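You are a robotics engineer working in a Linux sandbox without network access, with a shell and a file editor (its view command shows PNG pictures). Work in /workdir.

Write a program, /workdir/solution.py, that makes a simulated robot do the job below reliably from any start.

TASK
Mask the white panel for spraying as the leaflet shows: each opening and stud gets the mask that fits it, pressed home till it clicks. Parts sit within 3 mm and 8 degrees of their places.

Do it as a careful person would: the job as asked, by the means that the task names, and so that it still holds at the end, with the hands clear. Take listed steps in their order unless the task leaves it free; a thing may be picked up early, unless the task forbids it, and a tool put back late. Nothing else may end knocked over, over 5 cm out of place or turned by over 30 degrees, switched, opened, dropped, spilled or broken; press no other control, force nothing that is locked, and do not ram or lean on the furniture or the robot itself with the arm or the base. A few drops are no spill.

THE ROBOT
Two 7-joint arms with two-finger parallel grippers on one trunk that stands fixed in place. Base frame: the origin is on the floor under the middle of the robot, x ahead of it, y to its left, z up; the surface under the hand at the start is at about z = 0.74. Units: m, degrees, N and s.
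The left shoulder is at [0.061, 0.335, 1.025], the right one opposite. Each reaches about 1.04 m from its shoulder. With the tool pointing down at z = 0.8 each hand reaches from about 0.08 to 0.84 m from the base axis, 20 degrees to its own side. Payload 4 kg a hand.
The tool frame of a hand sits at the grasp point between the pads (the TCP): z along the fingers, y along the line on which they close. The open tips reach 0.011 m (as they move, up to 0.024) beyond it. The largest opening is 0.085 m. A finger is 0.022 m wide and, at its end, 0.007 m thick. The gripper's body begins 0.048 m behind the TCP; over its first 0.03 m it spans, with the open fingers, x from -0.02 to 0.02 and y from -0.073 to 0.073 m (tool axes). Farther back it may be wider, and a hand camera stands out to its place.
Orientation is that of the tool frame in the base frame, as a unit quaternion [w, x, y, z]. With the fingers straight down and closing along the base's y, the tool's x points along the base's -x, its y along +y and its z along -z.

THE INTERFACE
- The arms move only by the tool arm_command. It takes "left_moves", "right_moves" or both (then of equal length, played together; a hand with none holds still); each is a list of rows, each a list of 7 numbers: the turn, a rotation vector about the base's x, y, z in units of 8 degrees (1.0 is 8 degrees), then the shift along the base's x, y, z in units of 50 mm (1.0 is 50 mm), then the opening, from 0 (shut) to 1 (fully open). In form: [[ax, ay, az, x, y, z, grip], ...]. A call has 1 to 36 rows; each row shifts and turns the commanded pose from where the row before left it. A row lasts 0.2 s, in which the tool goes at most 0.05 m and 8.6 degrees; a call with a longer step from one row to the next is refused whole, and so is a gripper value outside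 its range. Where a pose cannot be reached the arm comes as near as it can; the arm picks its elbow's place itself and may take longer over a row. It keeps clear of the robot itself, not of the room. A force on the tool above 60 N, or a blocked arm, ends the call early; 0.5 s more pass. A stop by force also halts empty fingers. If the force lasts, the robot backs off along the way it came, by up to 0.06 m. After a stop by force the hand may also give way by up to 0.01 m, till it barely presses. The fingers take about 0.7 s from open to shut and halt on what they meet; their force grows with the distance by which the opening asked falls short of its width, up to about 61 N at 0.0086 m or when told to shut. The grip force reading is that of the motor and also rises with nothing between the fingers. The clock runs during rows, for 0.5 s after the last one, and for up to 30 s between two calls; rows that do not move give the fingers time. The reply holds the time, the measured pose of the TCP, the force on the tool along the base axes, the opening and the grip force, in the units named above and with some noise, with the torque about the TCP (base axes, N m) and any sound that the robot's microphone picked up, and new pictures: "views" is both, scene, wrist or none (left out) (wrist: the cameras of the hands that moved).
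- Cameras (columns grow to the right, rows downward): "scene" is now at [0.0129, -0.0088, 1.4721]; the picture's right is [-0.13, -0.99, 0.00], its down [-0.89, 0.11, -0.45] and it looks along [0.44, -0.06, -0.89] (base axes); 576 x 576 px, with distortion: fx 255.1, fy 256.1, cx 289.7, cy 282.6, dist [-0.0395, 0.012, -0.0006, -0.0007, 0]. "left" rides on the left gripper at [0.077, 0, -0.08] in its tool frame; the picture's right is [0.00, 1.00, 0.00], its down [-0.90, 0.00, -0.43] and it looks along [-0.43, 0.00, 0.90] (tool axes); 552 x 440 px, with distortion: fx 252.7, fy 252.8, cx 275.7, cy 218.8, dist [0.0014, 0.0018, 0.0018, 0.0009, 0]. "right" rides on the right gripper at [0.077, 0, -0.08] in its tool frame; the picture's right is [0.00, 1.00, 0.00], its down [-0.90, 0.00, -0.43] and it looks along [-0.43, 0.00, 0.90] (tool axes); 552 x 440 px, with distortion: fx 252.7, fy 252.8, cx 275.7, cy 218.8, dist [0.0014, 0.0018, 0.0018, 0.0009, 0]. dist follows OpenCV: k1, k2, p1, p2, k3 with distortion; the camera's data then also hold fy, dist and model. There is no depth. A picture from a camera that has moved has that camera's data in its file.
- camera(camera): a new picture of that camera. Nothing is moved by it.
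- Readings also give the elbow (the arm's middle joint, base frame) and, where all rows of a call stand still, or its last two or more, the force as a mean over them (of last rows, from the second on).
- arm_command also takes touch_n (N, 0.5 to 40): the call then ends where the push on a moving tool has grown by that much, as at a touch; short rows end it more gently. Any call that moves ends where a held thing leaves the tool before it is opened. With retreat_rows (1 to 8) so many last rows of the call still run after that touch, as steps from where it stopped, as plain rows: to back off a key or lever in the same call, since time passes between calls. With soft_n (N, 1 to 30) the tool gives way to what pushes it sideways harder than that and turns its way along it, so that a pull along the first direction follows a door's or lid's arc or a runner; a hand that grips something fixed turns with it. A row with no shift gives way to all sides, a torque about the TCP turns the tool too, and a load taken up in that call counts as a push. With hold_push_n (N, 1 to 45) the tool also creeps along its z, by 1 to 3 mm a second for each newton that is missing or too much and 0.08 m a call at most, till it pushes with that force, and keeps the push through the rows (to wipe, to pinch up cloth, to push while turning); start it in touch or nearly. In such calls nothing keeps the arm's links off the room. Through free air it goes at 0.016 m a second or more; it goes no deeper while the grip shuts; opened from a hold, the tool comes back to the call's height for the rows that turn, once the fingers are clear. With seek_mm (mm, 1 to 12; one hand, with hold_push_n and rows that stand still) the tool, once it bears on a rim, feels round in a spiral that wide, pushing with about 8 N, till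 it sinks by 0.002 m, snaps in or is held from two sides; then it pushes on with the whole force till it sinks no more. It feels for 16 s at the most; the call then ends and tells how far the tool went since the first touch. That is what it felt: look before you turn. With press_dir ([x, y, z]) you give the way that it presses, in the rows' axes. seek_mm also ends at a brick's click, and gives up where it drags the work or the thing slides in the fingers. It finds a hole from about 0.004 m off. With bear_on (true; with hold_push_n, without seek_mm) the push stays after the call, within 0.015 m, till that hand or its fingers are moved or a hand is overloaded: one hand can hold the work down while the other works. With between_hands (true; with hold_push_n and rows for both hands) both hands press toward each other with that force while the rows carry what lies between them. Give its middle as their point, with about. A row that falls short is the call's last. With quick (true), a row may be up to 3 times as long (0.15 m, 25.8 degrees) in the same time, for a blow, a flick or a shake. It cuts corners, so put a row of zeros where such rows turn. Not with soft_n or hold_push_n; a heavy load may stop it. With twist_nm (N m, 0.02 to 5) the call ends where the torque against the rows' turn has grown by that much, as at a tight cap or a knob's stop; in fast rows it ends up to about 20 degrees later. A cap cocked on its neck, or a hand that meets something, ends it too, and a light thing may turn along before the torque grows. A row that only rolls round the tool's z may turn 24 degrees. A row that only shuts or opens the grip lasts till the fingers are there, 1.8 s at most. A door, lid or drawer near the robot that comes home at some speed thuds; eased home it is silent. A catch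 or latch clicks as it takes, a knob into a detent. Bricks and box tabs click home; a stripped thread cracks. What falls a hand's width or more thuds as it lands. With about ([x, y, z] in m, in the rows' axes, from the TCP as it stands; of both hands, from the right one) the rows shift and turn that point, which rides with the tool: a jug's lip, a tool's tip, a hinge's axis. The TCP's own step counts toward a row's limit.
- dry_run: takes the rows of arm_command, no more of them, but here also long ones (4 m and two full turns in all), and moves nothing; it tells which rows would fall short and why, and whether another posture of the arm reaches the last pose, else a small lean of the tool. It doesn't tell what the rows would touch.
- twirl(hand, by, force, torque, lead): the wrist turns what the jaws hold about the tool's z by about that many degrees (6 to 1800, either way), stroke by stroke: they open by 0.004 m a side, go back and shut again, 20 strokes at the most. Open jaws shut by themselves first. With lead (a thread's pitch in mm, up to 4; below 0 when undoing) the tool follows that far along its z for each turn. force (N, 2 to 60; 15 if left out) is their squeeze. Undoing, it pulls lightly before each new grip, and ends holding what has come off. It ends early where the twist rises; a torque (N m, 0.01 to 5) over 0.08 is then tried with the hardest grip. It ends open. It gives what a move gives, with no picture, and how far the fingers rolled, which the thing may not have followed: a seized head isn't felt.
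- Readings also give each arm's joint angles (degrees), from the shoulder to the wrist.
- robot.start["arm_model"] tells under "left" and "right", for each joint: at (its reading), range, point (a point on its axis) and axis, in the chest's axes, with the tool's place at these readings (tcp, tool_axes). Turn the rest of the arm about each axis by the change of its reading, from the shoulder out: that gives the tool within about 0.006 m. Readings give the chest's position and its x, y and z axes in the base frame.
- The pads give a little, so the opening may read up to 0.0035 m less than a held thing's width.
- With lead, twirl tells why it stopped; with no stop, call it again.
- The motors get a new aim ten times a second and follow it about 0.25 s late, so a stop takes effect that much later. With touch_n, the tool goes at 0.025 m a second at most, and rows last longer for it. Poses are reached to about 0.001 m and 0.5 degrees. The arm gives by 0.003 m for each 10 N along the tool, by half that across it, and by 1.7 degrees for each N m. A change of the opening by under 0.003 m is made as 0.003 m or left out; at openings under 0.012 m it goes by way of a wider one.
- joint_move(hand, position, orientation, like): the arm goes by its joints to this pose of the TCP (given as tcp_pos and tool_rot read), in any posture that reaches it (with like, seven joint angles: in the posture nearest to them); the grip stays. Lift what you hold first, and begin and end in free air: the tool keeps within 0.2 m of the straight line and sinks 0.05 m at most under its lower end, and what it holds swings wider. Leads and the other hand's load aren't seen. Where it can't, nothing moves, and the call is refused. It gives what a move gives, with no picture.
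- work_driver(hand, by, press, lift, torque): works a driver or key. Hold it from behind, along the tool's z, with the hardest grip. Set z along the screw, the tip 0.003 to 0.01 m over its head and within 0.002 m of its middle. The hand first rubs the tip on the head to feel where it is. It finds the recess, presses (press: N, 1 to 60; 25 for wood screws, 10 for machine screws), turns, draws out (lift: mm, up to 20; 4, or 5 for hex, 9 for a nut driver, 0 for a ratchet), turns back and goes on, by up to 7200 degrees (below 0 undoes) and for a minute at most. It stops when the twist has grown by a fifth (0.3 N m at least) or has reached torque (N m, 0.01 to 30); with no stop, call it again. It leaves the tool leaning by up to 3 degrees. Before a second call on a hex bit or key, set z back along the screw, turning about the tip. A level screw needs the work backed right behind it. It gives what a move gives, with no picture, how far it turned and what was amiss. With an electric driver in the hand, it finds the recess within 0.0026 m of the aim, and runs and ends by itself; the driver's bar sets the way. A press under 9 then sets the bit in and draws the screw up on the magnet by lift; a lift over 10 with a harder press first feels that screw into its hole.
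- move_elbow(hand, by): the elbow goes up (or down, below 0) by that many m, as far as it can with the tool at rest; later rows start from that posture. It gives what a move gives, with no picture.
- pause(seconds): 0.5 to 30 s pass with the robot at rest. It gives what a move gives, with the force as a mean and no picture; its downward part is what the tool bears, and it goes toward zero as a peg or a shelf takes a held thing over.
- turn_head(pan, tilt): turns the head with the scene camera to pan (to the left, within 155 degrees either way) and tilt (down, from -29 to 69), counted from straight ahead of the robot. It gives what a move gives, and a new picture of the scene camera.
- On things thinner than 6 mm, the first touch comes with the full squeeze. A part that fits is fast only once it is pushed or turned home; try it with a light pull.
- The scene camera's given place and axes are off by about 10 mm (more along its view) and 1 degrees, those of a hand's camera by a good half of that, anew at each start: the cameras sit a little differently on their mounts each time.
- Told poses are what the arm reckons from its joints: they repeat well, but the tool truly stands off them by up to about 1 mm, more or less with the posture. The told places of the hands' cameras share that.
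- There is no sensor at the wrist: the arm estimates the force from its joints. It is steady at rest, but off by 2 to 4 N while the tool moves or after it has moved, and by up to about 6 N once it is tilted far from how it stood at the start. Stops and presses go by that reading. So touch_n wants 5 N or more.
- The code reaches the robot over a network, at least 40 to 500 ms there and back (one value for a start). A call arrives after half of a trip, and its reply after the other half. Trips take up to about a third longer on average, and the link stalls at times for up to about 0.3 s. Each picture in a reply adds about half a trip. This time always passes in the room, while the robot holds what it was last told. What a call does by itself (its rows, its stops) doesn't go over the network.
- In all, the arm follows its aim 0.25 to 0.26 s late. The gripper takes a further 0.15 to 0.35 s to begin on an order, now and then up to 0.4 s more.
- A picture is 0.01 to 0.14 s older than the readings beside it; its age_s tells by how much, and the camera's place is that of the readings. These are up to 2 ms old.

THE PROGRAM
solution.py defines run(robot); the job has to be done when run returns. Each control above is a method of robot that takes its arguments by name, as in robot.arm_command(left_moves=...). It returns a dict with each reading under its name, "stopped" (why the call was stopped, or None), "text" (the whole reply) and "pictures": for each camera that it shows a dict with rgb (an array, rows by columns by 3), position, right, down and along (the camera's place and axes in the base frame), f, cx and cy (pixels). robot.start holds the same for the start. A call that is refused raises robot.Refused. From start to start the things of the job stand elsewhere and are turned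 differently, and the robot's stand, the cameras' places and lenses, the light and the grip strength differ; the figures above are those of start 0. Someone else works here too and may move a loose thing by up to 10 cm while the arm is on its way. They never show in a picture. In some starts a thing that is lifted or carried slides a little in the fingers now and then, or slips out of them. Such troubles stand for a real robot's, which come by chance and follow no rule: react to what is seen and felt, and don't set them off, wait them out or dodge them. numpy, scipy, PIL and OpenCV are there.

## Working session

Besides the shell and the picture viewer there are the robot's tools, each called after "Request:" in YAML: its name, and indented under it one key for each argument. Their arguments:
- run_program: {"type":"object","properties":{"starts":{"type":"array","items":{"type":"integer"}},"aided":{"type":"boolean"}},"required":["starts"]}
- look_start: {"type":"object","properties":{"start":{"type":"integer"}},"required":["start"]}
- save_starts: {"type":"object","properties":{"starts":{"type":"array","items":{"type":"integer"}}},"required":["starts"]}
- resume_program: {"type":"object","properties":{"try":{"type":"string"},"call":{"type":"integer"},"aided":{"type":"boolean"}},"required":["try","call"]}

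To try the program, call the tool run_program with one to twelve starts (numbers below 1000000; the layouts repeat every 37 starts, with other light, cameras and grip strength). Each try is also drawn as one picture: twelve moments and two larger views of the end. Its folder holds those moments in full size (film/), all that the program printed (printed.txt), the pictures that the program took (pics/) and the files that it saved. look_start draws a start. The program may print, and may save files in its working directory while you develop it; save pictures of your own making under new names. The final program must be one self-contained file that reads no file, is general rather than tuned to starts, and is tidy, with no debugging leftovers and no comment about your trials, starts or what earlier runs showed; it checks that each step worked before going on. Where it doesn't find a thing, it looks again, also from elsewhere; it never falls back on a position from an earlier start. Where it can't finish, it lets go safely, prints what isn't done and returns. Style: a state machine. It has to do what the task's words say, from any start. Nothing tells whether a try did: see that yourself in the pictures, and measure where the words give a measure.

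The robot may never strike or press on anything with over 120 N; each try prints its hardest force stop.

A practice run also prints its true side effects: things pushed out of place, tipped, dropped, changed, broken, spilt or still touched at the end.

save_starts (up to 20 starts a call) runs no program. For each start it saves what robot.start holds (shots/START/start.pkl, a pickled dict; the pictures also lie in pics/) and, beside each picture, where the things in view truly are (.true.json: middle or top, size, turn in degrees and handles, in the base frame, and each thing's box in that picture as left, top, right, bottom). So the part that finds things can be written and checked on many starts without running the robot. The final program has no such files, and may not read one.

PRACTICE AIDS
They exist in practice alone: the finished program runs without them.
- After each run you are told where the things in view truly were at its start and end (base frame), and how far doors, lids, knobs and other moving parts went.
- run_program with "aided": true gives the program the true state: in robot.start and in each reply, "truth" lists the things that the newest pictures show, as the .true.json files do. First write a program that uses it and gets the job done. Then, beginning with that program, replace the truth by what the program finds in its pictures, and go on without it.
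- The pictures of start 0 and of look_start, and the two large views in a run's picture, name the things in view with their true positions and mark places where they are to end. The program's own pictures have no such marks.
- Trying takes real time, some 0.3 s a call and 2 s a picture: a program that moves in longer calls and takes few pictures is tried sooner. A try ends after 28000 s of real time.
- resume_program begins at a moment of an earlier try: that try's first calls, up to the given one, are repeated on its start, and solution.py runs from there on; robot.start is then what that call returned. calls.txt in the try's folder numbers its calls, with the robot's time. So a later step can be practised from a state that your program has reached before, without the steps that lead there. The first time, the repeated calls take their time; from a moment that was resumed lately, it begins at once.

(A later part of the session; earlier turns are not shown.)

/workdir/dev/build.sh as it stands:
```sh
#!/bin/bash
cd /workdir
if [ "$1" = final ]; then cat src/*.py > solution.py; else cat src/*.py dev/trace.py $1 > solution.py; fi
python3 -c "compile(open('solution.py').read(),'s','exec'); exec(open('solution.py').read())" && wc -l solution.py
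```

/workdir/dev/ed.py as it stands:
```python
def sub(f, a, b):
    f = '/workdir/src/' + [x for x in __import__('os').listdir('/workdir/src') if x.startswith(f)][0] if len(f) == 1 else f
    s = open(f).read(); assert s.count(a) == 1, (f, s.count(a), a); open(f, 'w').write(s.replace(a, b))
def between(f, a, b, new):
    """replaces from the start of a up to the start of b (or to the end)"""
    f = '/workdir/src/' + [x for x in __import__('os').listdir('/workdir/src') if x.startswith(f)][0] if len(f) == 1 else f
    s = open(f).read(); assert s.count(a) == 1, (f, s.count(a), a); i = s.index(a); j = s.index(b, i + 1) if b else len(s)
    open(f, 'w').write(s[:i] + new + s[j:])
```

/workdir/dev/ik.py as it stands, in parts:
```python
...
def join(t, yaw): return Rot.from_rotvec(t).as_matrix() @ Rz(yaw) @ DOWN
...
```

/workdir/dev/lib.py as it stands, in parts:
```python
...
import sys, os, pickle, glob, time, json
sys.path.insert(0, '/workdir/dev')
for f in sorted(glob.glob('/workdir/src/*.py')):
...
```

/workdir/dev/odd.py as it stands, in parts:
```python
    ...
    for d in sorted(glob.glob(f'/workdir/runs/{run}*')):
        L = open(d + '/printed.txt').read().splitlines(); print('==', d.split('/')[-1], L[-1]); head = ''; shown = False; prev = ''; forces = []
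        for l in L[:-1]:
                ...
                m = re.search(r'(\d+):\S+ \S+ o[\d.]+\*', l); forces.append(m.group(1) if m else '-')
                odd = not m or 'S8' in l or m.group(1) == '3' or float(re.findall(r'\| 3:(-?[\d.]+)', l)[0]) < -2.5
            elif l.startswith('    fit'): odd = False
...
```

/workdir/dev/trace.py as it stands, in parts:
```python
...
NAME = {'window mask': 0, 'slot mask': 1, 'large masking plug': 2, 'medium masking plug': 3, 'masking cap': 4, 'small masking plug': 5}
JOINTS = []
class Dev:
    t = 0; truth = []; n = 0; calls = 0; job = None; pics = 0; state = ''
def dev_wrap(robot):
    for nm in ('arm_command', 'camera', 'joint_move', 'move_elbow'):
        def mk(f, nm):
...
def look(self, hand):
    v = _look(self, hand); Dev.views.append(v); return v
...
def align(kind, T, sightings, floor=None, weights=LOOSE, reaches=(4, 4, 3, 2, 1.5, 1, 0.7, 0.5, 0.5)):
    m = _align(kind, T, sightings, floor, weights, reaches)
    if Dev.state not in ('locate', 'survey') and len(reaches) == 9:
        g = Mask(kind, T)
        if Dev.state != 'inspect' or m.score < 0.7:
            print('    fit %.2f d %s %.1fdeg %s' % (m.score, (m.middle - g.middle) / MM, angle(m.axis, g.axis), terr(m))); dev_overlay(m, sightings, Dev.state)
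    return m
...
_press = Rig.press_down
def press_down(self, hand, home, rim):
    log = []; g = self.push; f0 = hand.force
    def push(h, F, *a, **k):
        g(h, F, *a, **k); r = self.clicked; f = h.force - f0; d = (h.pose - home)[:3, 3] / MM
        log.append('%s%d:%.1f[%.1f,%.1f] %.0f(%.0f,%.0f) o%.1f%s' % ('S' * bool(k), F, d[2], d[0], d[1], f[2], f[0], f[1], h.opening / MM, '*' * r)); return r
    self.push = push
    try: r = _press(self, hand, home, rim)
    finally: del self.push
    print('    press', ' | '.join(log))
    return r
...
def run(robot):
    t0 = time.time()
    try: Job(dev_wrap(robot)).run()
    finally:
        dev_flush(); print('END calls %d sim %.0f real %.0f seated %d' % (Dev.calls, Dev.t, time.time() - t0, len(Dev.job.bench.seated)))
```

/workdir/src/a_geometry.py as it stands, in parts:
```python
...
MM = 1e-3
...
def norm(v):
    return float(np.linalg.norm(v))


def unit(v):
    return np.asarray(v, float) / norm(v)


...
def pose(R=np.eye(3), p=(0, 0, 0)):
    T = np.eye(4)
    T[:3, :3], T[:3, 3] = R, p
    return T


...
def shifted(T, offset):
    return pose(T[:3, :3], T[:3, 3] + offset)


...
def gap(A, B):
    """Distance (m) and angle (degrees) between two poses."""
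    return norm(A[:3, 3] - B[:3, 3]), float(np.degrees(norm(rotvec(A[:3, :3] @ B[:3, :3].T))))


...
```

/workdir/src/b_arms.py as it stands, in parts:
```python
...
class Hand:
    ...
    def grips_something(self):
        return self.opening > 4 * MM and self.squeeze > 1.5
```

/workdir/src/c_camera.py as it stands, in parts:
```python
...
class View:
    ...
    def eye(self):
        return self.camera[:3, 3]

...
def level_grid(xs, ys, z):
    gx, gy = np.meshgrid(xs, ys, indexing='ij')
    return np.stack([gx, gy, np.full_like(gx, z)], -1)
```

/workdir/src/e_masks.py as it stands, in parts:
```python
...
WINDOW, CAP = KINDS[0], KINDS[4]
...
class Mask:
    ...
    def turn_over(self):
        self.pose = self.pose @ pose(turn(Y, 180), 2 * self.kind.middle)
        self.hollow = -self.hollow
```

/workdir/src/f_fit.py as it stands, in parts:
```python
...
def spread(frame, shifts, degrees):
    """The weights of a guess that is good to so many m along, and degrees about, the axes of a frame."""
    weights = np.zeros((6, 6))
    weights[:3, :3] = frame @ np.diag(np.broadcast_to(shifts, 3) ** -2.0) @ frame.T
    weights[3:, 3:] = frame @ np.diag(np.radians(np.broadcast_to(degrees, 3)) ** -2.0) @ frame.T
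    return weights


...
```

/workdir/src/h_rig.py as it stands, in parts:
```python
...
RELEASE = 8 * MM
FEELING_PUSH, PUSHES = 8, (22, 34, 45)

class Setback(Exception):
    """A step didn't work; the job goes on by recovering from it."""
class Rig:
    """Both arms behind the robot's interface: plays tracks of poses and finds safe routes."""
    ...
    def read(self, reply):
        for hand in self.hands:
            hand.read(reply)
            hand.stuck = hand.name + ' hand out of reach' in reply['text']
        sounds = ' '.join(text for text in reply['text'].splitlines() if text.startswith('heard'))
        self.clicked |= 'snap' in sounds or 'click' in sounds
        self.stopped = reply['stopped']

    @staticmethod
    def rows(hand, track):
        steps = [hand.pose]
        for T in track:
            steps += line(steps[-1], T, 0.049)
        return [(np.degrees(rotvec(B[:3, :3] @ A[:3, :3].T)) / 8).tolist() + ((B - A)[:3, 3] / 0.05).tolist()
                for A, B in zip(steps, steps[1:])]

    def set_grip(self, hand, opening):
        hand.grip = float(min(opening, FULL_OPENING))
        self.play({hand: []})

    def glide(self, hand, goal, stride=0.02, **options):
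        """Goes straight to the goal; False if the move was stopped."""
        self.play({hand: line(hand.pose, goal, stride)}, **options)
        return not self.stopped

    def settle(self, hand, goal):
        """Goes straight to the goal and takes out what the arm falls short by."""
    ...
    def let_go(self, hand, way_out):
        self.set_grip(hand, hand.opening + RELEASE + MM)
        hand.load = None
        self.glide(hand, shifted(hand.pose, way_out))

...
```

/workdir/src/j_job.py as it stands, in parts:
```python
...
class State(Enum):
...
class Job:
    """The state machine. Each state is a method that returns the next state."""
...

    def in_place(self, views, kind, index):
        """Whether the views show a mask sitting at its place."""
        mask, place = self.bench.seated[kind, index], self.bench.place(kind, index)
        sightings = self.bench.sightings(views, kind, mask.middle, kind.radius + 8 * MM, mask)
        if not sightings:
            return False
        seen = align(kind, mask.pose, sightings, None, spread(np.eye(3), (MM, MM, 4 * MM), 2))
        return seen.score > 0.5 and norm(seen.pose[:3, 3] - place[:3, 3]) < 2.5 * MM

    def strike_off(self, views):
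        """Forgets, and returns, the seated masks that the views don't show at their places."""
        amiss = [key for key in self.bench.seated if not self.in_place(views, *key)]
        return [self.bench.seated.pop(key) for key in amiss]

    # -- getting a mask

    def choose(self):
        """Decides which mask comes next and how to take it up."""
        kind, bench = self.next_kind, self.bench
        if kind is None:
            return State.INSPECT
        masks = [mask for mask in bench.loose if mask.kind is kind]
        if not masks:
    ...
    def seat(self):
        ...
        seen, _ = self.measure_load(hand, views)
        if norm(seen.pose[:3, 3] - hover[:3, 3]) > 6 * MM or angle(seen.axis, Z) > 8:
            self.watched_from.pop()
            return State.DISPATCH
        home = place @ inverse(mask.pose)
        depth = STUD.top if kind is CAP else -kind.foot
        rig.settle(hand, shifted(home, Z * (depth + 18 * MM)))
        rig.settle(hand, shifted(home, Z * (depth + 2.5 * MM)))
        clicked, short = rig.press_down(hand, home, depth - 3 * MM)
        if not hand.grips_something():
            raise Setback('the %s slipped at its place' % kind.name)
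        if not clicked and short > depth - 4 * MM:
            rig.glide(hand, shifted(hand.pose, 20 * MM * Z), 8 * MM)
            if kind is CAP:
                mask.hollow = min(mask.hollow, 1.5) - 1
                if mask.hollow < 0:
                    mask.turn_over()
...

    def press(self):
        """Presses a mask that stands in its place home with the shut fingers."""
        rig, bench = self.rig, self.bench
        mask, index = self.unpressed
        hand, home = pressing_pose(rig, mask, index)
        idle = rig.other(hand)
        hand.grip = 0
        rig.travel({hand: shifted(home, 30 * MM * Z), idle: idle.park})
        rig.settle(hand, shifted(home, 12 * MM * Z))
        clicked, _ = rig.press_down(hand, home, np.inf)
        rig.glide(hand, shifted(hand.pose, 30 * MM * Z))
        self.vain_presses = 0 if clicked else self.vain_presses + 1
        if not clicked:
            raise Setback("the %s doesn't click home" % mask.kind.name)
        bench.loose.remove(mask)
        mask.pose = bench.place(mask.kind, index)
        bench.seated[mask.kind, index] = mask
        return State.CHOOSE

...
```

```bash
cd /workdir; python3 -c "
import cv2
im=cv2.imread('runs/019_start14/fits0.png'); cv2.imwrite('/tmp/m.png', cv2.resize(im[:240,:960],None,fx=1.7,fy=1.7,interpolation=cv2.INTER_CUBIC))"; grep -A6 "PICK black" runs/0*/printed.txt | grep -E "PICK|SEAT" | cut -c1-160;  for f in runs/0*/printed.txt; do awk '/PICK/{k=$4} /^\[/{s=$3} /    fit|    press/{ if (k=="black" && s=="SEAT") print FILENAME, $0}' $f; done | cut -c6-180
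```

```text
runs/010_start2/printed.txt:[19 22s] PICK black [-178  203   16] tilt 0 left cost 0.6 lean 0 pitch 0 w 11 gap 4.0 
runs/010_start2/printed.txt:[106 148s] PICK black [33 27 57] tilt 0 right cost 0.8 lean 12 pitch 12 w 12 gap 4.0 MOVE 
runs/010_start2/printed.txt:[119 190s] PICK black [-159  110   16] tilt 0 right cost 0.5 lean 0 pitch 0 w 11 gap 4.0 
runs/010_start2/printed.txt:[142 225s] PICK black [-136  114   19] tilt 6 right cost 0.6 lean 6 pitch 0 w 11 gap 4.0 
runs/013_start2/printed.txt:[19 22s] PICK black [-178  203   16] tilt 0 left cost 0.6 lean 0 pitch 0 w 11 gap 4.0 
runs/013_start2/printed.txt-[27 46s] SEAT left open 11.2 pitch 1
runs/016_start2/printed.txt:[19 22s] PICK black [-178  203   15] tilt 0 left cost 0.6 lean 0 pitch 0 w 11 gap 4.0 
runs/016_start2/printed.txt-[27 48s] SEAT left open 11.2 pitch 0
runs/016_start7/printed.txt:[19 23s] PICK black [ 97 317  16] tilt 0 left cost 0.5 lean 0 pitch 0 w 11 gap 4.0 
runs/016_start7/printed.txt-[26 47s] SEAT left open 11.5 pitch 0
runs/019_start14/printed.txt:[20 32s] PICK black [ 45 225  22] tilt 0 left cost 1.1 lean 10 pitch 10 w 31 gap 4.0 
runs/019_start14/printed.txt-[28 57s] SEAT left open 30.4 pitch 10
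runs/019_start7/printed.txt:[19 23s] PICK black [ 97 317  16] tilt 0 left cost 0.5 lean 0 pitch 0 w 11 gap 4.0 
runs/019_start7/printed.txt-[25 44s] SEAT left open 11.5 pitch 0
010_start2/printed.txt     fit 0.94 d [ 0.7  2.9 -2. ] 8.0deg terr [-0.1  2.9 -2.4] 7
010_start2/printed.txt     fit 0.93 d [-0.1  0.9 -2.3] 5.5deg terr [ 0.4  2.6 -4.6] -3
010_start2/printed.txt     press 8.1:-0(1,1) 4.6:1(1,1) 2.3:1(0,1) 2.1:4(-0,2) 1.9:7(-2,3) 2.0:9(0,2) 2.2:13(-2,4) 2.2:15(-1,4) 2.3:19(-2,3) 2.3:21(-3,3) 2.2:23(-3,3) 2.2:27(-
010_start2/printed.txt     fit 0.85 d [ 1.8  1.6 -0.2] 1.7deg terr [ 0.6  0.7 -1.1] 1
010_start2/printed.txt     press 7.6:1(-1,-1) 4.9:0(-0,-1) 2.6:-1(1,-1) 2.3:3(2,-2) 1.8:6(1,-2) 1.7:9(0,-1) 1.6:12(-1,-2) 1.5:17(-2,-2) 1.4:18(-1,-1) 1.3:22(-2,-2) 1.2:27(-4,-
010_start2/printed.txt     fit 0.97 d [0.6 0.1 0.2] 0.3deg terr [ 0.6  0.8 -0.8] 0
013_start2/printed.txt     fit 0.89 d [ 0.3 -1.6 -1.2] 0.9deg terr [ 0.8  1.  -0.9] 1
013_start2/printed.txt     fit 0.88 d [ 0.3 -1.6 -1.2] 0.9deg terr [ 0.8  1.  -0.9] 1
013_start2/printed.txt     fit 0.96 d [ 0.4 -0.1  0.2] 0.3deg terr [ 0.4  0.7 -0.8] 0
016_start2/printed.txt     fit 0.88 d [ 0.5 -1.3 -0.8] 1.0deg terr [ 1.   1.3 -0.5] 1
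016_start2/printed.txt     fit 0.88 d [ 0.5 -1.3 -0.8] 1.0deg terr [ 1.   1.3 -0.5] 1
016_start2/printed.txt     press 8:1.9[0.5,0.1] 10(-1,3) o12.0 | 22:1.5[0.8,-0.0] 23(-6,6) o12.0 | 34:0.5[0.6,0.2] 35(-9,10) o12.0* | 3:0.5[0.6,0.2] 5(2,1) o12.0
016_start2/printed.txt     fit 0.97 d [ 0.6 -0.  -0.1] 0.3deg terr [ 0.7  0.8 -0.9] 0
016_start7/printed.txt     fit 0.87 d [ 0.9  0.3 -1. ] 0.3deg terr [ 0.  -0.1 -1.4] -1
016_start7/printed.txt     fit 0.87 d [ 0.9  0.3 -1. ] 0.3deg terr [ 0.  -0.1 -1.4] -1
016_start7/printed.txt     press 8:1.6[0.5,0.0] 8(-2,1) o12.2 | 22:1.5[0.6,0.0] 21(-7,4) o12.2 | 34:1.3[0.6,0.0] 34(-10,6) o12.2 | 45:0.5[0.3,0.3] 44(-16,9) o12.2* | 3:0.5[0.3
016_start7/printed.txt     fit 0.96 d [ 0.5 -0.1  0.1] 0.4deg terr [ 0.1 -0.9 -1.4] 0
019_start14/printed.txt     fit 0.94 d [ 1.5  0.4 -1.9] 1.0deg terr [ 1.8  0.2 -3.5] 1
019_start14/printed.txt     press 8:4.8[1.1,-0.1] 8(-1,0) o32.0 | S8:-1.5[2.9,0.8] 8(-2,1) o32.0 | 22:-1.8[2.7,0.8] 24(-5,2) o32.0 | 34:-3.0[2.7,0.6] 37(-7,4) o32.5* | 3:-3.0[
019_start14/printed.txt     fit 0.94 d [ 0.2  0.4 -1.2] 1.0deg terr [-0.2  0.3 -2.1] 1
019_start7/printed.txt     fit 0.87 d [ 0.5  0.5 -1.3] 0.4deg terr [ 0.3 -0.  -1.6] 0
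019_start7/printed.txt     fit 0.87 d [ 0.6  0.5 -1.3] 0.4deg terr [ 0.3 -0.  -1.6] 0
019_start7/printed.txt     press 8:1.4[0.9,0.3] 9(-1,2) o12.2 | 22:1.2[0.7,0.3] 23(-1,2) o12.2 | 34:0.3[0.2,0.6] 36(-4,4) o12.2* | 3:0.2[0.4,0.5] 4(-1,2) o12.2*
019_start7/printed.txt     fit 0.95 d [ 0.5 -0.   0. ] 0.4deg terr [ 0.  -0.9 -1.5] 0
```

View /tmp/m.png

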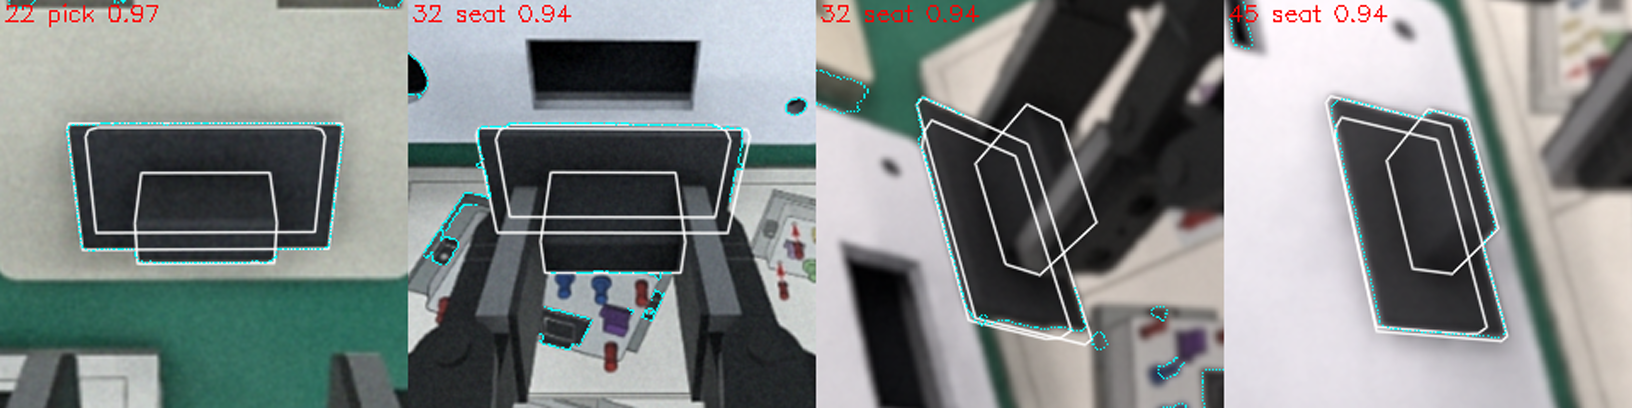

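```bash
cd /workdir; cat > /tmp/e.py <<'EOF'
import sys; sys.path.insert(0, '/workdir/dev')
from ed import *
between('h', "    def press_down(self", "    @staticmethod\n    def apart", '''    def dab_round(self, hand, home, rim):
        """Tries the likeliest spots round a tool pose, away from those that missed, till the tool sinks below rim."""
        def bell(centre, width):
            return np.exp(-((spots - centre)[:, :2] ** 2).sum(1) / (2 * width ** 2))

        spots = level_grid(*[np.linspace(-3, 3, 25) * MM] * 2, 0).reshape(-1, 3)
        odds, aim = bell(0, 1.5 * MM), 0
        for _ in range(DABS):
            miss = (hand.pose - home)[:3, 3]
            if miss[2] <= rim or self.clicked:
                return
            odds *= (1 - 0.8 * bell(miss, 0.8 * MM)) * (1 - 0.5 * bell(aim, 0.6 * MM))
            aim = spots[odds.argmax()]
            self.glide(hand, shifted(hand.pose, 3 * MM * Z))
            self.settle(hand, shifted(home, aim + Z * (rim + 6 * MM)))
            self.push(hand, FEELING_PUSH)

    def press_down(self, hand, home, rim, dab=False):
        """Presses towards a tool pose, ever harder until a click, then eases off.

        While the tool is more than rim above that pose, it only feels round for the way in: by sliding, or by dabs.
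        Returns whether it clicked, and whether it found the way in.
        """
        def entered():
            offset = (hand.pose - home)[:3, 3]
            return offset[2] <= rim and norm(offset[:2]) < 6 * MM

        def under_way():
            return not self.clicked and entered() and hand.pose[2, 3] > home[2, 3] - 6 * MM

        # An arm that bears down gives way outwards, so it is sent a little inwards.
        way = unit(0.2 * unit((hand.shoulder - home[:3, 3]) * (1, 1, 0)) - Z)
        self.clicked = False
        self.push(hand, FEELING_PUSH)
        if dab:
            self.dab_round(hand, home, rim)
        elif not self.clicked and not entered():
            self.push(hand, FEELING_PUSH, seek_mm=4)
        if under_way() and hand.grip > 0:
            self.set_grip(hand, 0)
        for force in PUSHES:
            if under_way():
                self.push(hand, force, way)
        if under_way():
            self.glide(hand, shifted(hand.pose, 2.5 * MM * way))
        outcome = self.clicked, self.clicked or entered()
        self.push(hand, 3, way)
        return outcome

''')
sub('h', "FEELING_PUSH, PUSHES = 8, (22, 34, 45)", "FEELING_PUSH, PUSHES, DABS = 8, (22, 34, 45), 8")
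between('j', "        clicked, short = rig.press_down(hand, home, depth", "    def press(self)", '''        clicked, entered = rig.press_down(hand, home, depth - 3.5 * MM, dab=kind is CAP)
        if not hand.grips_something():
            raise Setback('the %s slipped at its place' % kind.name)
        if not entered:
            rig.glide(hand, shifted(hand.pose, 20 * MM * Z), 8 * MM)
            if kind is CAP:
                mask.hollow = min(mask.hollow, 1.5) - 1
                if mask.hollow < 0:
                    mask.turn_over()
            raise Setback("the %s didn't go in" % kind.name)
        rig.let_go(hand, 45 * MM * Z)
        mask.pose = shifted(place, Z * MM * (not clicked))
        view = rig.look(watcher)
        view.local, view.doubt = views[1].local, 0.3 * MM
        if not self.in_place([view], mask):
            raise Setback("the %s doesn't show at its place" % kind.name)
        if clicked:
            bench.seated[kind, index] = mask
            self.failures, self.detours, self.vain_presses = [], 0, 0
        else:
            bench.loose.append(mask)
        return State.CHOOSE

''')
between('j', "    def in_place(self", "    # -- getting a mask", '''    def in_place(self, views, mask):
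        """Whether the views show a mask where it is thought to sit."""
        sightings = self.bench.sightings(views, mask.kind, mask.middle, mask.kind.radius + 8 * MM, mask)
        if not sightings:
            return False
        seen = align(mask.kind, mask.pose, sightings, None, spread(np.eye(3), (MM, MM, 4 * MM), 2))
        return seen.score > 0.5 and gap(seen.pose, mask.pose)[0] < 2.5 * MM

    def strike_off(self, views):
        """Forgets, and returns, the seated masks that the views don't show at their places."""
        amiss = [key for key, mask in self.bench.seated.items() if not self.in_place(views, mask)]
        return [self.bench.seated.pop(key) for key in amiss]

''')
EOF
python3 /tmp/e.py; sed -i 's/def press_down(self, hand, home, rim):/def press_down(self, hand, home, rim, dab=False):/; s/_press(self, hand, home, rim)/_press(self, hand, home, rim, dab)/' dev/trace.py; sed -i "s/odd = not m or 'S8' in l/odd = not m or 'S8' in l or l.count(' 8:') > 1/" dev/odd.py; dev/build.sh; grep -n "def gap" -A4 src/a*
```

```text
2231 solution.py
94:def gap(A, B):
95-    """Distance (m) and angle (degrees) between two poses."""
96-    return norm(A[:3, 3] - B[:3, 3]), float(np.degrees(norm(rotvec(A[:3, :3] @ B[:3, :3].T))))
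97-
98-
```

```bash
cd /workdir; cat > /tmp/peck.py <<'EOF'

_pd = Rig.press_down
def press_down(self, hand, home, rim, dab=False):
    off = np.array([0.8, -1.0, 0]) * MM
    self.settle(hand, shifted(hand.pose, off))
    return _pd(self, hand, shifted(home, off), rim, dab)
Rig.press_down = press_down
Job.choose = lambda self: State.FINISH
EOF
python3 dev/resume.py 019_start7 249 /tmp/peck.py
```

```text
2255 solution.py
resume 019_start7 at call 249
```

Request:
resume_program:
  try: "019_start7"
  call: 249
  aided: true

```text
start 7: the program ran to its end; ended at 587 s after 36 calls; force stops 0; side effects: none; picture: runs/021_start7/film.png
truly, at the start (base frame, m): window mask middle [0.722, 0.318, 0.755], turned 78.0 degrees; slot mask middle [0.659, 0.302, 0.748], turned 51.0 degrees; slot mask middle [0.707, 0.156, 0.748], turned 20.0 degrees; large masking plug middle [0.465, 0.018, 0.757], turned -179.0 degrees; medium masking plug middle [0.537, -0.032, 0.749], turned 115.0 degrees; medium masking plug middle [0.465, -0.144, 0.749], turned -106.0 degrees; masking cap middle [0.61, -0.317, 0.746], turned 106.0 degrees; masking cap middle [0.716, 0.041, 0.746], turned -65.0 degrees; masking cap middle [0.435, -0.235, 0.746], turned -167.0 degrees; small masking plug middle [0.525, 0.027, 0.747], turned -160.0 degrees; small masking plug middle [0.479, 0.243, 0.747], turned 17.0 degrees; small masking plug middle [0.593, 0.332, 0.747], turned 96.0 degrees; small masking plug middle [0.433, 0.242, 0.747], turned 124.0 degrees; retaining ring middle [0.54, -0.41, 0.748], turned 90.0 degrees; clogged nozzle middle [0.65, -0.437, 0.762], turned 90.0 degrees; sample cover middle [0.535, 0.46, 0.755], turned 0.0 degrees
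truly, at the end (base frame, m): window mask middle [0.661, 0.03, 0.79], turned 90.0 degrees; slot mask middle [0.625, -0.082, 0.79], turned -90.0 degrees; slot mask middle [0.625, 0.082, 0.79], turned 90.0 degrees; large masking plug middle [0.661, -0.044, 0.79], turned -134.0 degrees; medium masking plug middle [0.589, 0.052, 0.79], turned 138.0 degrees; medium masking plug middle [0.595, 0.012, 0.79], turned -135.0 degrees; masking cap middle [0.617, -0.038, 0.794], turned -38.0 degrees; masking cap middle [0.435, -0.235, 0.746], turned -167.0 degrees; small masking plug middle [0.525, 0.027, 0.747], turned -160.0 degrees; small masking plug middle [0.479, 0.243, 0.747], turned 17.0 degrees; small masking plug middle [0.593, 0.332, 0.747], turned 96.0 degrees; small masking plug middle [0.433, 0.242, 0.747], turned 124.0 degrees; sample cover middle [0.535, 0.46, 0.755], turned 0.0 degrees; retaining ring middle [0.54, -0.41, 0.748], turned 90.0 degrees; brown mailer right inner wall middle [0.415, 0.543, 0.741], turned to 0.0 degrees (shut 90.0, open 0.0); air cap middle [0.54, -0.49, 0.758], turned -90.0 degrees
truly, parts that move: brown mailer right inner wall turns from 90 (shut) to 0 (open) degrees: 0 at the start, 0 to 0 on the way, 0 at the end
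[249 0s] SEAT left open 9.9 pitch 0
    reg 150 [-0.1  0.  -0.  -0.3 -0.  -0.4]
    reg 149 [ 1.   1.1 -1.5 -0.8  3.7  0.4]
    fit 0.90 d [ 0.7 -0.3 -0.9] 2.3deg terr [-0.4 -0.8 -1.7] 2
    press 8:13.0[0.6,-0.7] 7(-2,1) o9.9 | 8:12.9[-0.0,0.1] 8(-2,2) o9.9 | 8:13.0[-1.1,-0.9] 8(-1,1) o9.9 | 8:12.7[1.4,1.0] 8(-1,2) o9.9 | 8:0.9[-0.1,0.8] 9(-2,2) o12.5 | 22:-0.5[-0.8,1.3] 23(-3,2) o12.5* | 3:-0.6[-0.7,1.2] 3(-1,0) o12.5*
    fit 0.91 d [0.  0.  0.4] 0.1deg terr [-0.5 -0.7 -1. ] 0
[284 583s] FINISH 
not done: 2 x cap
not done: 4 x small plug
END calls 285 sim 587 real 67 seated 7
```

```bash
cd /workdir; python3 - <<'EOF'
s = open('dev/trace.py').read()
s = s.replace("JOINTS = []\n", "JOINTS = []\nLOG = []\nimport builtins\ndef print(*a): LOG.append(' '.join(map(str, a)))\n", 1)
s = s.replace("Dev.job.bench.seated)))\n", "Dev.job.bench.seated)))\n        open('log.txt', 'w').write('\\n'.join(LOG) + '\\n'); builtins.print('\\n'.join(l for l in LOG if l.startswith(('not done', 'END'))))\n")
open('dev/trace.py', 'w').write(s)
EOF
sed -i "s#d + '/printed.txt'#d + '/log.txt'#" dev/odd.py; tail -8 dev/trace.py; dev/build.sh; ls runs/021_start7
```

```text
for st in State:
    if st is not State.DONE: traced(st.name.lower())
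def run(robot):
    t0 = time.time()
    try: Job(dev_wrap(robot)).run()
    finally:
        dev_flush(); print('END calls %d sim %.0f real %.0f seated %d' % (Dev.calls, Dev.t, time.time() - t0, len(Dev.job.bench.seated)))
        open('log.txt', 'w').write('\n'.join(LOG) + '\n'); builtins.print('\n'.join(l for l in LOG if l.startswith(('not done', 'END'))))
2235 solution.py
calls.txt
film
film.png
fits0.png
joints.pkl
pics
printed.txt
records.pkl
solution.py
```

Request:
run_program:
  starts: [12,11,1,4,5,6]
  aided: true

```text
start 12: the program ran to its end; ended at 1007 s after 522 calls; force stops 0; side effects: none; picture: runs/022_start12/film.png
truly, at the start (base frame, m): window mask middle [0.515, 0.125, 0.755], turned 94.0 degrees; slot mask middle [0.476, 0.437, 0.748], turned -96.0 degrees; slot mask middle [0.442, 0.308, 0.748], turned 21.0 degrees; large masking plug middle [0.565, -0.235, 0.757], turned 155.0 degrees; medium masking plug middle [0.441, 0.127, 0.749], turned -15.0 degrees; medium masking plug middle [0.765, -0.195, 0.749], turned -76.0 degrees; masking cap middle [0.536, 0.018, 0.746], turned -172.0 degrees; masking cap middle [0.448, 0.022, 0.746], turned 170.0 degrees; masking cap middle [0.503, -0.044, 0.746], turned -45.0 degrees; small masking plug middle [0.467, 0.177, 0.747], turned -88.0 degrees; small masking plug middle [0.659, 0.424, 0.747], turned 180.0 degrees; small masking plug middle [0.489, 0.056, 0.747], turned -58.0 degrees; retaining ring middle [0.54, -0.31, 0.748], turned 90.0 degrees; leaflet middle [0.836, 0.108, 0.873], turned -91.0 degrees; air cap middle [0.54, -0.39, 0.758], turned -90.0 degrees; clogged nozzle middle [0.65, -0.337, 0.762], turned 90.0 degrees
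truly, at the end (base frame, m): window mask middle [0.661, 0.13, 0.79], turned 90.0 degrees; slot mask middle [0.625, 0.018, 0.79], turned -91.0 degrees; slot mask middle [0.625, 0.182, 0.79], turned -90.0 degrees; large masking plug middle [0.661, 0.056, 0.79], turned 50.0 degrees; medium masking plug middle [0.595, 0.112, 0.79], turned 151.0 degrees; medium masking plug middle [0.589, 0.152, 0.79], turned -165.0 degrees; masking cap middle [0.617, 0.062, 0.794], turned -172.0 degrees; masking cap middle [0.579, 0.076, 0.794], turned 135.0 degrees; masking cap middle [0.579, 0.042, 0.794], turned -20.0 degrees; small masking plug middle [0.673, 0.006, 0.79], turned 152.0 degrees; small masking plug middle [0.577, 0.006, 0.79], turned -179.0 degrees; small masking plug middle [0.673, 0.194, 0.79], turned -152.0 degrees; small masking plug middle [0.577, 0.194, 0.79], turned -100.0 degrees; air cap middle [0.54, -0.39, 0.758], turned -90.0 degrees; retaining ring middle [0.54, -0.31, 0.748], turned 90.0 degrees; sample cover middle [0.535, 0.56, 0.755], turned 0.0 degrees
truly, parts that move: brown mailer right inner wall turns from 90 (shut) to 0 (open) degrees: 0 at the start, 0 to 0 on the way, 0 at the end; brown mailer right wall top turns from 90 (shut) to 0 (open) degrees: 0 at the start, 0 to 0 on the way, 0 at the end
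END calls 522 sim 1007 real 917 seated 13

start 11: the program ran to its end; ended at 950 s after 465 calls; force stops 0; side effects: none; picture: runs/022_start11/film.png
truly, at the start (base frame, m): window mask middle [0.732, 0.328, 0.755], turned 116.0 degrees; slot mask middle [0.529, 0.015, 0.748], turned 59.0 degrees; slot mask middle [0.536, 0.331, 0.748], turned 115.0 degrees; large masking plug middle [0.67, -0.225, 0.761], turned -90.0 degrees; medium masking plug middle [0.53, -0.112, 0.749], turned -127.0 degrees; medium masking plug middle [0.458, -0.048, 0.749], turned 155.0 degrees; masking cap middle [0.577, -0.323, 0.746], turned 123.0 degrees; masking cap middle [0.507, -0.307, 0.746], turned -11.0 degrees; masking cap middle [0.481, 0.031, 0.746], turned -65.0 degrees; small masking plug middle [0.449, 0.274, 0.747], turned 50.0 degrees; small masking plug middle [0.458, 0.104, 0.747], turned 18.0 degrees; small masking plug middle [0.52, 0.151, 0.747], turned 109.0 degrees; small masking plug middle [0.527, -0.038, 0.747], turned -139.0 degrees; sample cover middle [0.535, 0.46, 0.755], turned 0.0 degrees; leaflet middle [0.818, -0.023, 0.873], turned -89.0 degrees; retaining ring middle [0.54, -0.41, 0.748], turned 90.0 degrees
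truly, at the end (base frame, m): window mask middle [0.661, 0.03, 0.79], turned -90.0 degrees; slot mask middle [0.625, 0.082, 0.79], turned 90.0 degrees; slot mask middle [0.625, -0.082, 0.79], turned -90.0 degrees; large masking plug middle [0.661, -0.044, 0.79], turned 55.0 degrees; medium masking plug middle [0.589, 0.052, 0.79], turned 12.0 degrees; medium masking plug middle [0.595, 0.012, 0.79], turned 158.0 degrees; masking cap middle [0.579, -0.024, 0.794], turned -154.0 degrees; masking cap middle [0.579, -0.058, 0.794], turned -146.0 degrees; masking cap middle [0.617, -0.038, 0.794], turned -40.0 degrees; small masking plug middle [0.577, -0.094, 0.79], turned 153.0 degrees; small masking plug middle [0.577, 0.094, 0.79], turned 148.0 degrees; small masking plug middle [0.673, -0.094, 0.79], turned 152.0 degrees; small masking plug middle [0.673, 0.094, 0.79], turned -137.0 degrees; sample cover middle [0.535, 0.46, 0.755], turned 0.0 degrees; retaining ring middle [0.54, -0.41, 0.748], turned 90.0 degrees; brown mailer right inner wall middle [0.415, 0.543, 0.741], turned to 0.0 degrees (shut 90.0, open 0.0)
truly, parts that move: brown mailer right inner wall turns from 90 (shut) to 0 (open) degrees: 0 at the start, 0 to 0 on the way, 0 at the end; brown mailer right wall top turns from 90 (shut) to 0 (open) degrees: 0 at the start, 0 to 0 on the way, 0 at the end
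END calls 465 sim 950 real 867 seated 13

start 1: the program ran to its end; ended at 1258 s after 635 calls; force stops 0; side effects: none; picture: runs/022_start1/film.png
truly, at the start (base frame, m): window mask middle [0.44, 0.268, 0.755], turned 116.0 degrees; slot mask middle [0.458, 0.144, 0.748], turned 4.0 degrees; slot mask middle [0.605, 0.326, 0.748], turned 130.0 degrees; large masking plug middle [0.704, -0.35, 0.757], turned -23.0 degrees; medium masking plug middle [0.534, -0.127, 0.749], turned -128.0 degrees; medium masking plug middle [0.496, -0.056, 0.749], turned -93.0 degrees; masking cap middle [0.492, -0.291, 0.746], turned -74.0 degrees; masking cap middle [0.529, 0.001, 0.746], turned -156.0 degrees; masking cap middle [0.47, -0.105, 0.746], turned -61.0 degrees; small masking plug middle [0.537, 0.099, 0.747], turned 71.0 degrees; small masking plug middle [0.539, 0.062, 0.747], turned 109.0 degrees; small masking plug middle [0.468, 0.06, 0.747], turned 179.0 degrees; small masking plug middle [0.505, 0.292, 0.747], turned 145.0 degrees; sample cover middle [0.535, 0.46, 0.755], turned 0.0 degrees; leaflet middle [0.82, 0.07, 0.873], turned -93.0 degrees; brown mailer right inner wall middle [0.415, 0.543, 0.741], turned to 0.0 degrees (shut 90.0, open 0.0)
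truly, at the end (base frame, m): window mask middle [0.661, 0.03, 0.79], turned 90.0 degrees; slot mask middle [0.625, -0.082, 0.79], turned -90.0 degrees; slot mask middle [0.625, 0.082, 0.79], turned -91.0 degrees; large masking plug middle [0.661, -0.044, 0.79], turned -139.0 degrees; medium masking plug middle [0.589, 0.052, 0.79], turned 18.0 degrees; medium masking plug middle [0.595, 0.012, 0.79], turned -135.0 degrees; masking cap middle [0.579, -0.024, 0.794], turned 129.0 degrees; masking cap middle [0.617, -0.038, 0.794], turned -172.0 degrees; small masking plug middle [0.673, 0.094, 0.79], turned -138.0 degrees; small masking plug middle [0.577, -0.094, 0.79], turned 102.0 degrees; small masking plug middle [0.673, -0.094, 0.79], turned 151.0 degrees; small masking plug middle [0.577, 0.094, 0.79], turned 126.0 degrees; sample cover middle [0.535, 0.46, 0.755], turned 0.0 degrees; retaining ring middle [0.54, -0.41, 0.748], turned 90.0 degrees; brown mailer right inner wall middle [0.415, 0.543, 0.741], turned to 0.0 degrees (shut 90.0, open 0.0); air cap middle [0.54, -0.49, 0.758], turned -90.0 degrees
truly, parts that move: brown mailer right inner wall turns from 90 (shut) to 0 (open) degrees: 0 at the start, 0 to 0 on the way, 0 at the end; brown mailer right wall top turns from 90 (shut) to 0 (open) degrees: 0 at the start, 0 to 0 on the way, 0 at the end
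END calls 635 sim 1258 real 1159 seated 13

start 4: the program ran to its end; ended at 423 s after 245 calls; force stops 0; side effects: mk button is still touched; picture: runs/022_start4/film.png
truly, at the start (base frame, m): window mask middle [0.555, 0.178, 0.755], turned -90.0 degrees; slot mask middle [0.631, -0.026, 0.748], turned -125.0 degrees; slot mask middle [0.732, 0.264, 0.748], turned -24.0 degrees; large masking plug middle [0.735, -0.373, 0.757], turned -75.0 degrees; medium masking plug middle [0.638, -0.355, 0.749], turned -117.0 degrees; medium masking plug middle [0.615, -0.137, 0.749], turned 176.0 degrees; masking cap middle [0.546, -0.328, 0.746], turned 157.0 degrees; masking cap middle [0.82, -0.301, 0.746], turned 84.0 degrees; masking cap middle [0.627, -0.077, 0.746], turned -105.0 degrees; small masking plug middle [0.53, 0.025, 0.747], turned 82.0 degrees; small masking plug middle [0.573, 0.095, 0.747], turned -103.0 degrees; small masking plug middle [0.573, -0.078, 0.747], turned -116.0 degrees; small masking plug middle [0.581, 0.049, 0.747], turned -12.0 degrees; retaining ring middle [0.64, -0.46, 0.748], turned 90.0 degrees; air cap middle [0.64, -0.54, 0.758], turned -90.0 degrees
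truly, at the end (base frame, m): window mask middle [0.761, -0.02, 0.79], turned 90.0 degrees; slot mask middle [0.725, 0.032, 0.79], turned -90.0 degrees; slot mask middle [0.725, -0.132, 0.79], turned 90.0 degrees; large masking plug middle [0.761, -0.094, 0.79], turned -134.0 degrees; medium masking plug middle [0.001, -0.374, 0.749], turned -60.0 degrees; medium masking plug middle [0.689, 0.002, 0.79], turned -133.0 degrees; masking cap middle [0.546, -0.328, 0.746], turned 157.0 degrees; masking cap middle [0.82, -0.301, 0.746], turned 84.0 degrees; masking cap middle [0.627, -0.077, 0.746], turned -105.0 degrees; small masking plug middle [0.53, 0.025, 0.747], turned 82.0 degrees; small masking plug middle [0.573, 0.095, 0.747], turned -103.0 degrees; small masking plug middle [0.573, -0.078, 0.747], turned -116.0 degrees; small masking plug middle [0.581, 0.049, 0.747], turned -12.0 degrees; brown mailer right inner wall middle [0.515, 0.494, 0.741], turned to 0.0 degrees (shut 90.0, open 0.0); brown mailer right front ear middle [0.428, 0.564, 0.741], turned to -0.0 degrees (shut 90.0, open 0.0); brown mailer right wall top middle [0.515, 0.525, 0.741], turned to 0.0 degrees (shut 90.0, open 0.0)
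truly, parts that move: brown mailer right inner wall turns from 90 (shut) to 0 (open) degrees: 0 at the start, 0 to 0 on the way, 0 at the end; brown mailer right front ear turns from 90 (shut) to 0 (open) degrees: -0 at the start, -0 to -0 on the way, -0 at the end; brown mailer right lid wing turns from 90 (shut) to 0 (open) degrees: 0 at the start, 0 to 0 on the way, 0 at the end; brown mailer right back ear turns from 90 (shut) to 0 (open) degrees: 0 at the start, 0 to 0 on the way, 0 at the end; brown mailer right wall top turns from 90 (shut) to 0 (open) degrees: 0 at the start, 0 to 0 on the way, 0 at the end; brown mailer right outer wall turns from 90 (shut) to 0 (open) degrees: -0 at the start, -0 to -0 on the way, -0 at the end
not done: 1 x medium plug
not done: 3 x cap
not done: 4 x small plug
END calls 229 sim 423 real 406 seated 5

start 5: the program ran to its end; ended at 1013 s after 519 calls; force stops 0; side effects: none; picture: runs/022_start5/film.png
truly, at the start (base frame, m): window mask middle [0.486, 0.332, 0.755], turned 39.0 degrees; slot mask middle [0.403, 0.103, 0.748], turned 110.0 degrees; slot mask middle [0.713, 0.323, 0.748], turned 171.0 degrees; large masking plug middle [0.434, -0.267, 0.757], turned -130.0 degrees; medium masking plug middle [0.481, 0.052, 0.749], turned -57.0 degrees; medium masking plug middle [0.427, -0.102, 0.749], turned 30.0 degrees; masking cap middle [0.612, -0.148, 0.746], turned -81.0 degrees; masking cap middle [0.455, -0.021, 0.746], turned 180.0 degrees; masking cap middle [0.537, -0.158, 0.746], turned 0.0 degrees; small masking plug middle [0.479, 0.111, 0.747], turned 121.0 degrees; small masking plug middle [0.483, -0.031, 0.747], turned 137.0 degrees; small masking plug middle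 [0.387, 0.197, 0.747], turned -133.0 degrees; small masking plug middle [0.666, 0.207, 0.747], turned 52.0 degrees; sample cover middle [0.485, 0.46, 0.755], turned 0.0 degrees; retaining ring middle [0.49, -0.41, 0.748], turned 90.0 degrees; leaflet middle [0.784, 0.0, 0.873], turned -90.0 degrees
truly, at the end (base frame, m): window mask middle [0.611, 0.03, 0.79], turned 90.0 degrees; slot mask middle [0.575, -0.082, 0.79], turned -90.0 degrees; slot mask middle [0.575, 0.082, 0.79], turned -91.0 degrees; large masking plug middle [0.611, -0.044, 0.79], turned -2.0 degrees; medium masking plug middle [0.539, 0.052, 0.79], turned -128.0 degrees; medium masking plug middle [0.545, 0.012, 0.79], turned 19.0 degrees; masking cap middle [0.529, -0.024, 0.794], turned 141.0 degrees; masking cap middle [0.567, -0.038, 0.794], turned -171.0 degrees; masking cap middle [0.529, -0.058, 0.794], turned -170.0 degrees; small masking plug middle [0.623, 0.094, 0.79], turned -163.0 degrees; small masking plug middle [0.527, 0.094, 0.79], turned -163.0 degrees; small masking plug middle [0.623, -0.094, 0.79], turned 153.0 degrees; small masking plug middle [0.527, -0.094, 0.79], turned -137.0 degrees; sample cover middle [0.485, 0.46, 0.755], turned 0.0 degrees; retaining ring middle [0.49, -0.41, 0.748], turned 90.0 degrees; air cap middle [0.49, -0.49, 0.758], turned -90.0 degrees
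truly, parts that move: brown mailer right inner wall turns from 90 (shut) to 0 (open) degrees: 0 at the start, 0 to 0 on the way, 0 at the end; brown mailer right wall top turns from 90 (shut) to 0 (open) degrees: 0 at the start, 0 to 0 on the way, 0 at the end
END calls 519 sim 1013 real 983 seated 13

start 6: the program ran to its end; ended at 973 s after 507 calls; force stops 0; side effects: none; picture: runs/022_start6/film.png
truly, at the start (base frame, m): window mask middle [0.728, 0.293, 0.755], turned 89.0 degrees; slot mask middle [0.421, 0.31, 0.748], turned 23.0 degrees; slot mask middle [0.458, -0.071, 0.748], turned 75.0 degrees; large masking plug middle [0.653, -0.156, 0.758], turned -113.0 degrees; medium masking plug middle [0.66, -0.069, 0.749], turned 53.0 degrees; medium masking plug middle [0.528, -0.299, 0.749], turned 11.0 degrees; masking cap middle [0.406, -0.229, 0.746], turned 0.0 degrees; masking cap middle [0.656, -0.292, 0.746], turned -129.0 degrees; masking cap middle [0.447, -0.017, 0.746], turned 171.0 degrees; small masking plug middle [0.443, 0.021, 0.747], turned -65.0 degrees; small masking plug middle [0.492, 0.29, 0.747], turned 163.0 degrees; small masking plug middle [0.394, 0.013, 0.747], turned 47.0 degrees; small masking plug middle [0.379, 0.171, 0.747], turned -76.0 degrees; retaining ring middle [0.49, -0.41, 0.748], turned 90.0 degrees; leaflet middle [0.784, 0.0, 0.873], turned -90.0 degrees
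truly, at the end (base frame, m): window mask middle [0.611, 0.03, 0.79], turned 90.0 degrees; slot mask middle [0.575, -0.082, 0.79], turned -90.0 degrees; slot mask middle [0.575, 0.082, 0.79], turned 90.0 degrees; large masking plug middle [0.611, -0.044, 0.79], turned 135.0 degrees; medium masking plug middle [0.539, 0.052, 0.79], turned -135.0 degrees; medium masking plug middle [0.545, 0.012, 0.79], turned 27.0 degrees; masking cap middle [0.567, -0.038, 0.794], turned -164.0 degrees; masking cap middle [0.529, -0.058, 0.794], turned 128.0 degrees; masking cap middle [0.529, -0.024, 0.794], turned 128.0 degrees; small masking plug middle [0.623, -0.094, 0.79], turned -23.0 degrees; small masking plug middle [0.623, 0.094, 0.79], turned -141.0 degrees; small masking plug middle [0.527, 0.094, 0.79], turned 153.0 degrees; small masking plug middle [0.527, -0.094, 0.79], turned -29.0 degrees; sample cover middle [0.485, 0.46, 0.755], turned 0.0 degrees; retaining ring middle [0.49, -0.41, 0.748], turned 90.0 degrees; air cap middle [0.49, -0.49, 0.758], turned -90.0 degrees
truly, parts that move: brown mailer right inner wall turns from 90 (shut) to 0 (open) degrees: 0 at the start, 0 to 0 on the way, 0 at the end; brown mailer right wall top turns from 90 (shut) to 0 (open) degrees: 0 at the start, 0 to 0 on the way, 0 at the end
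END calls 507 sim 973 real 926 seated 13
```

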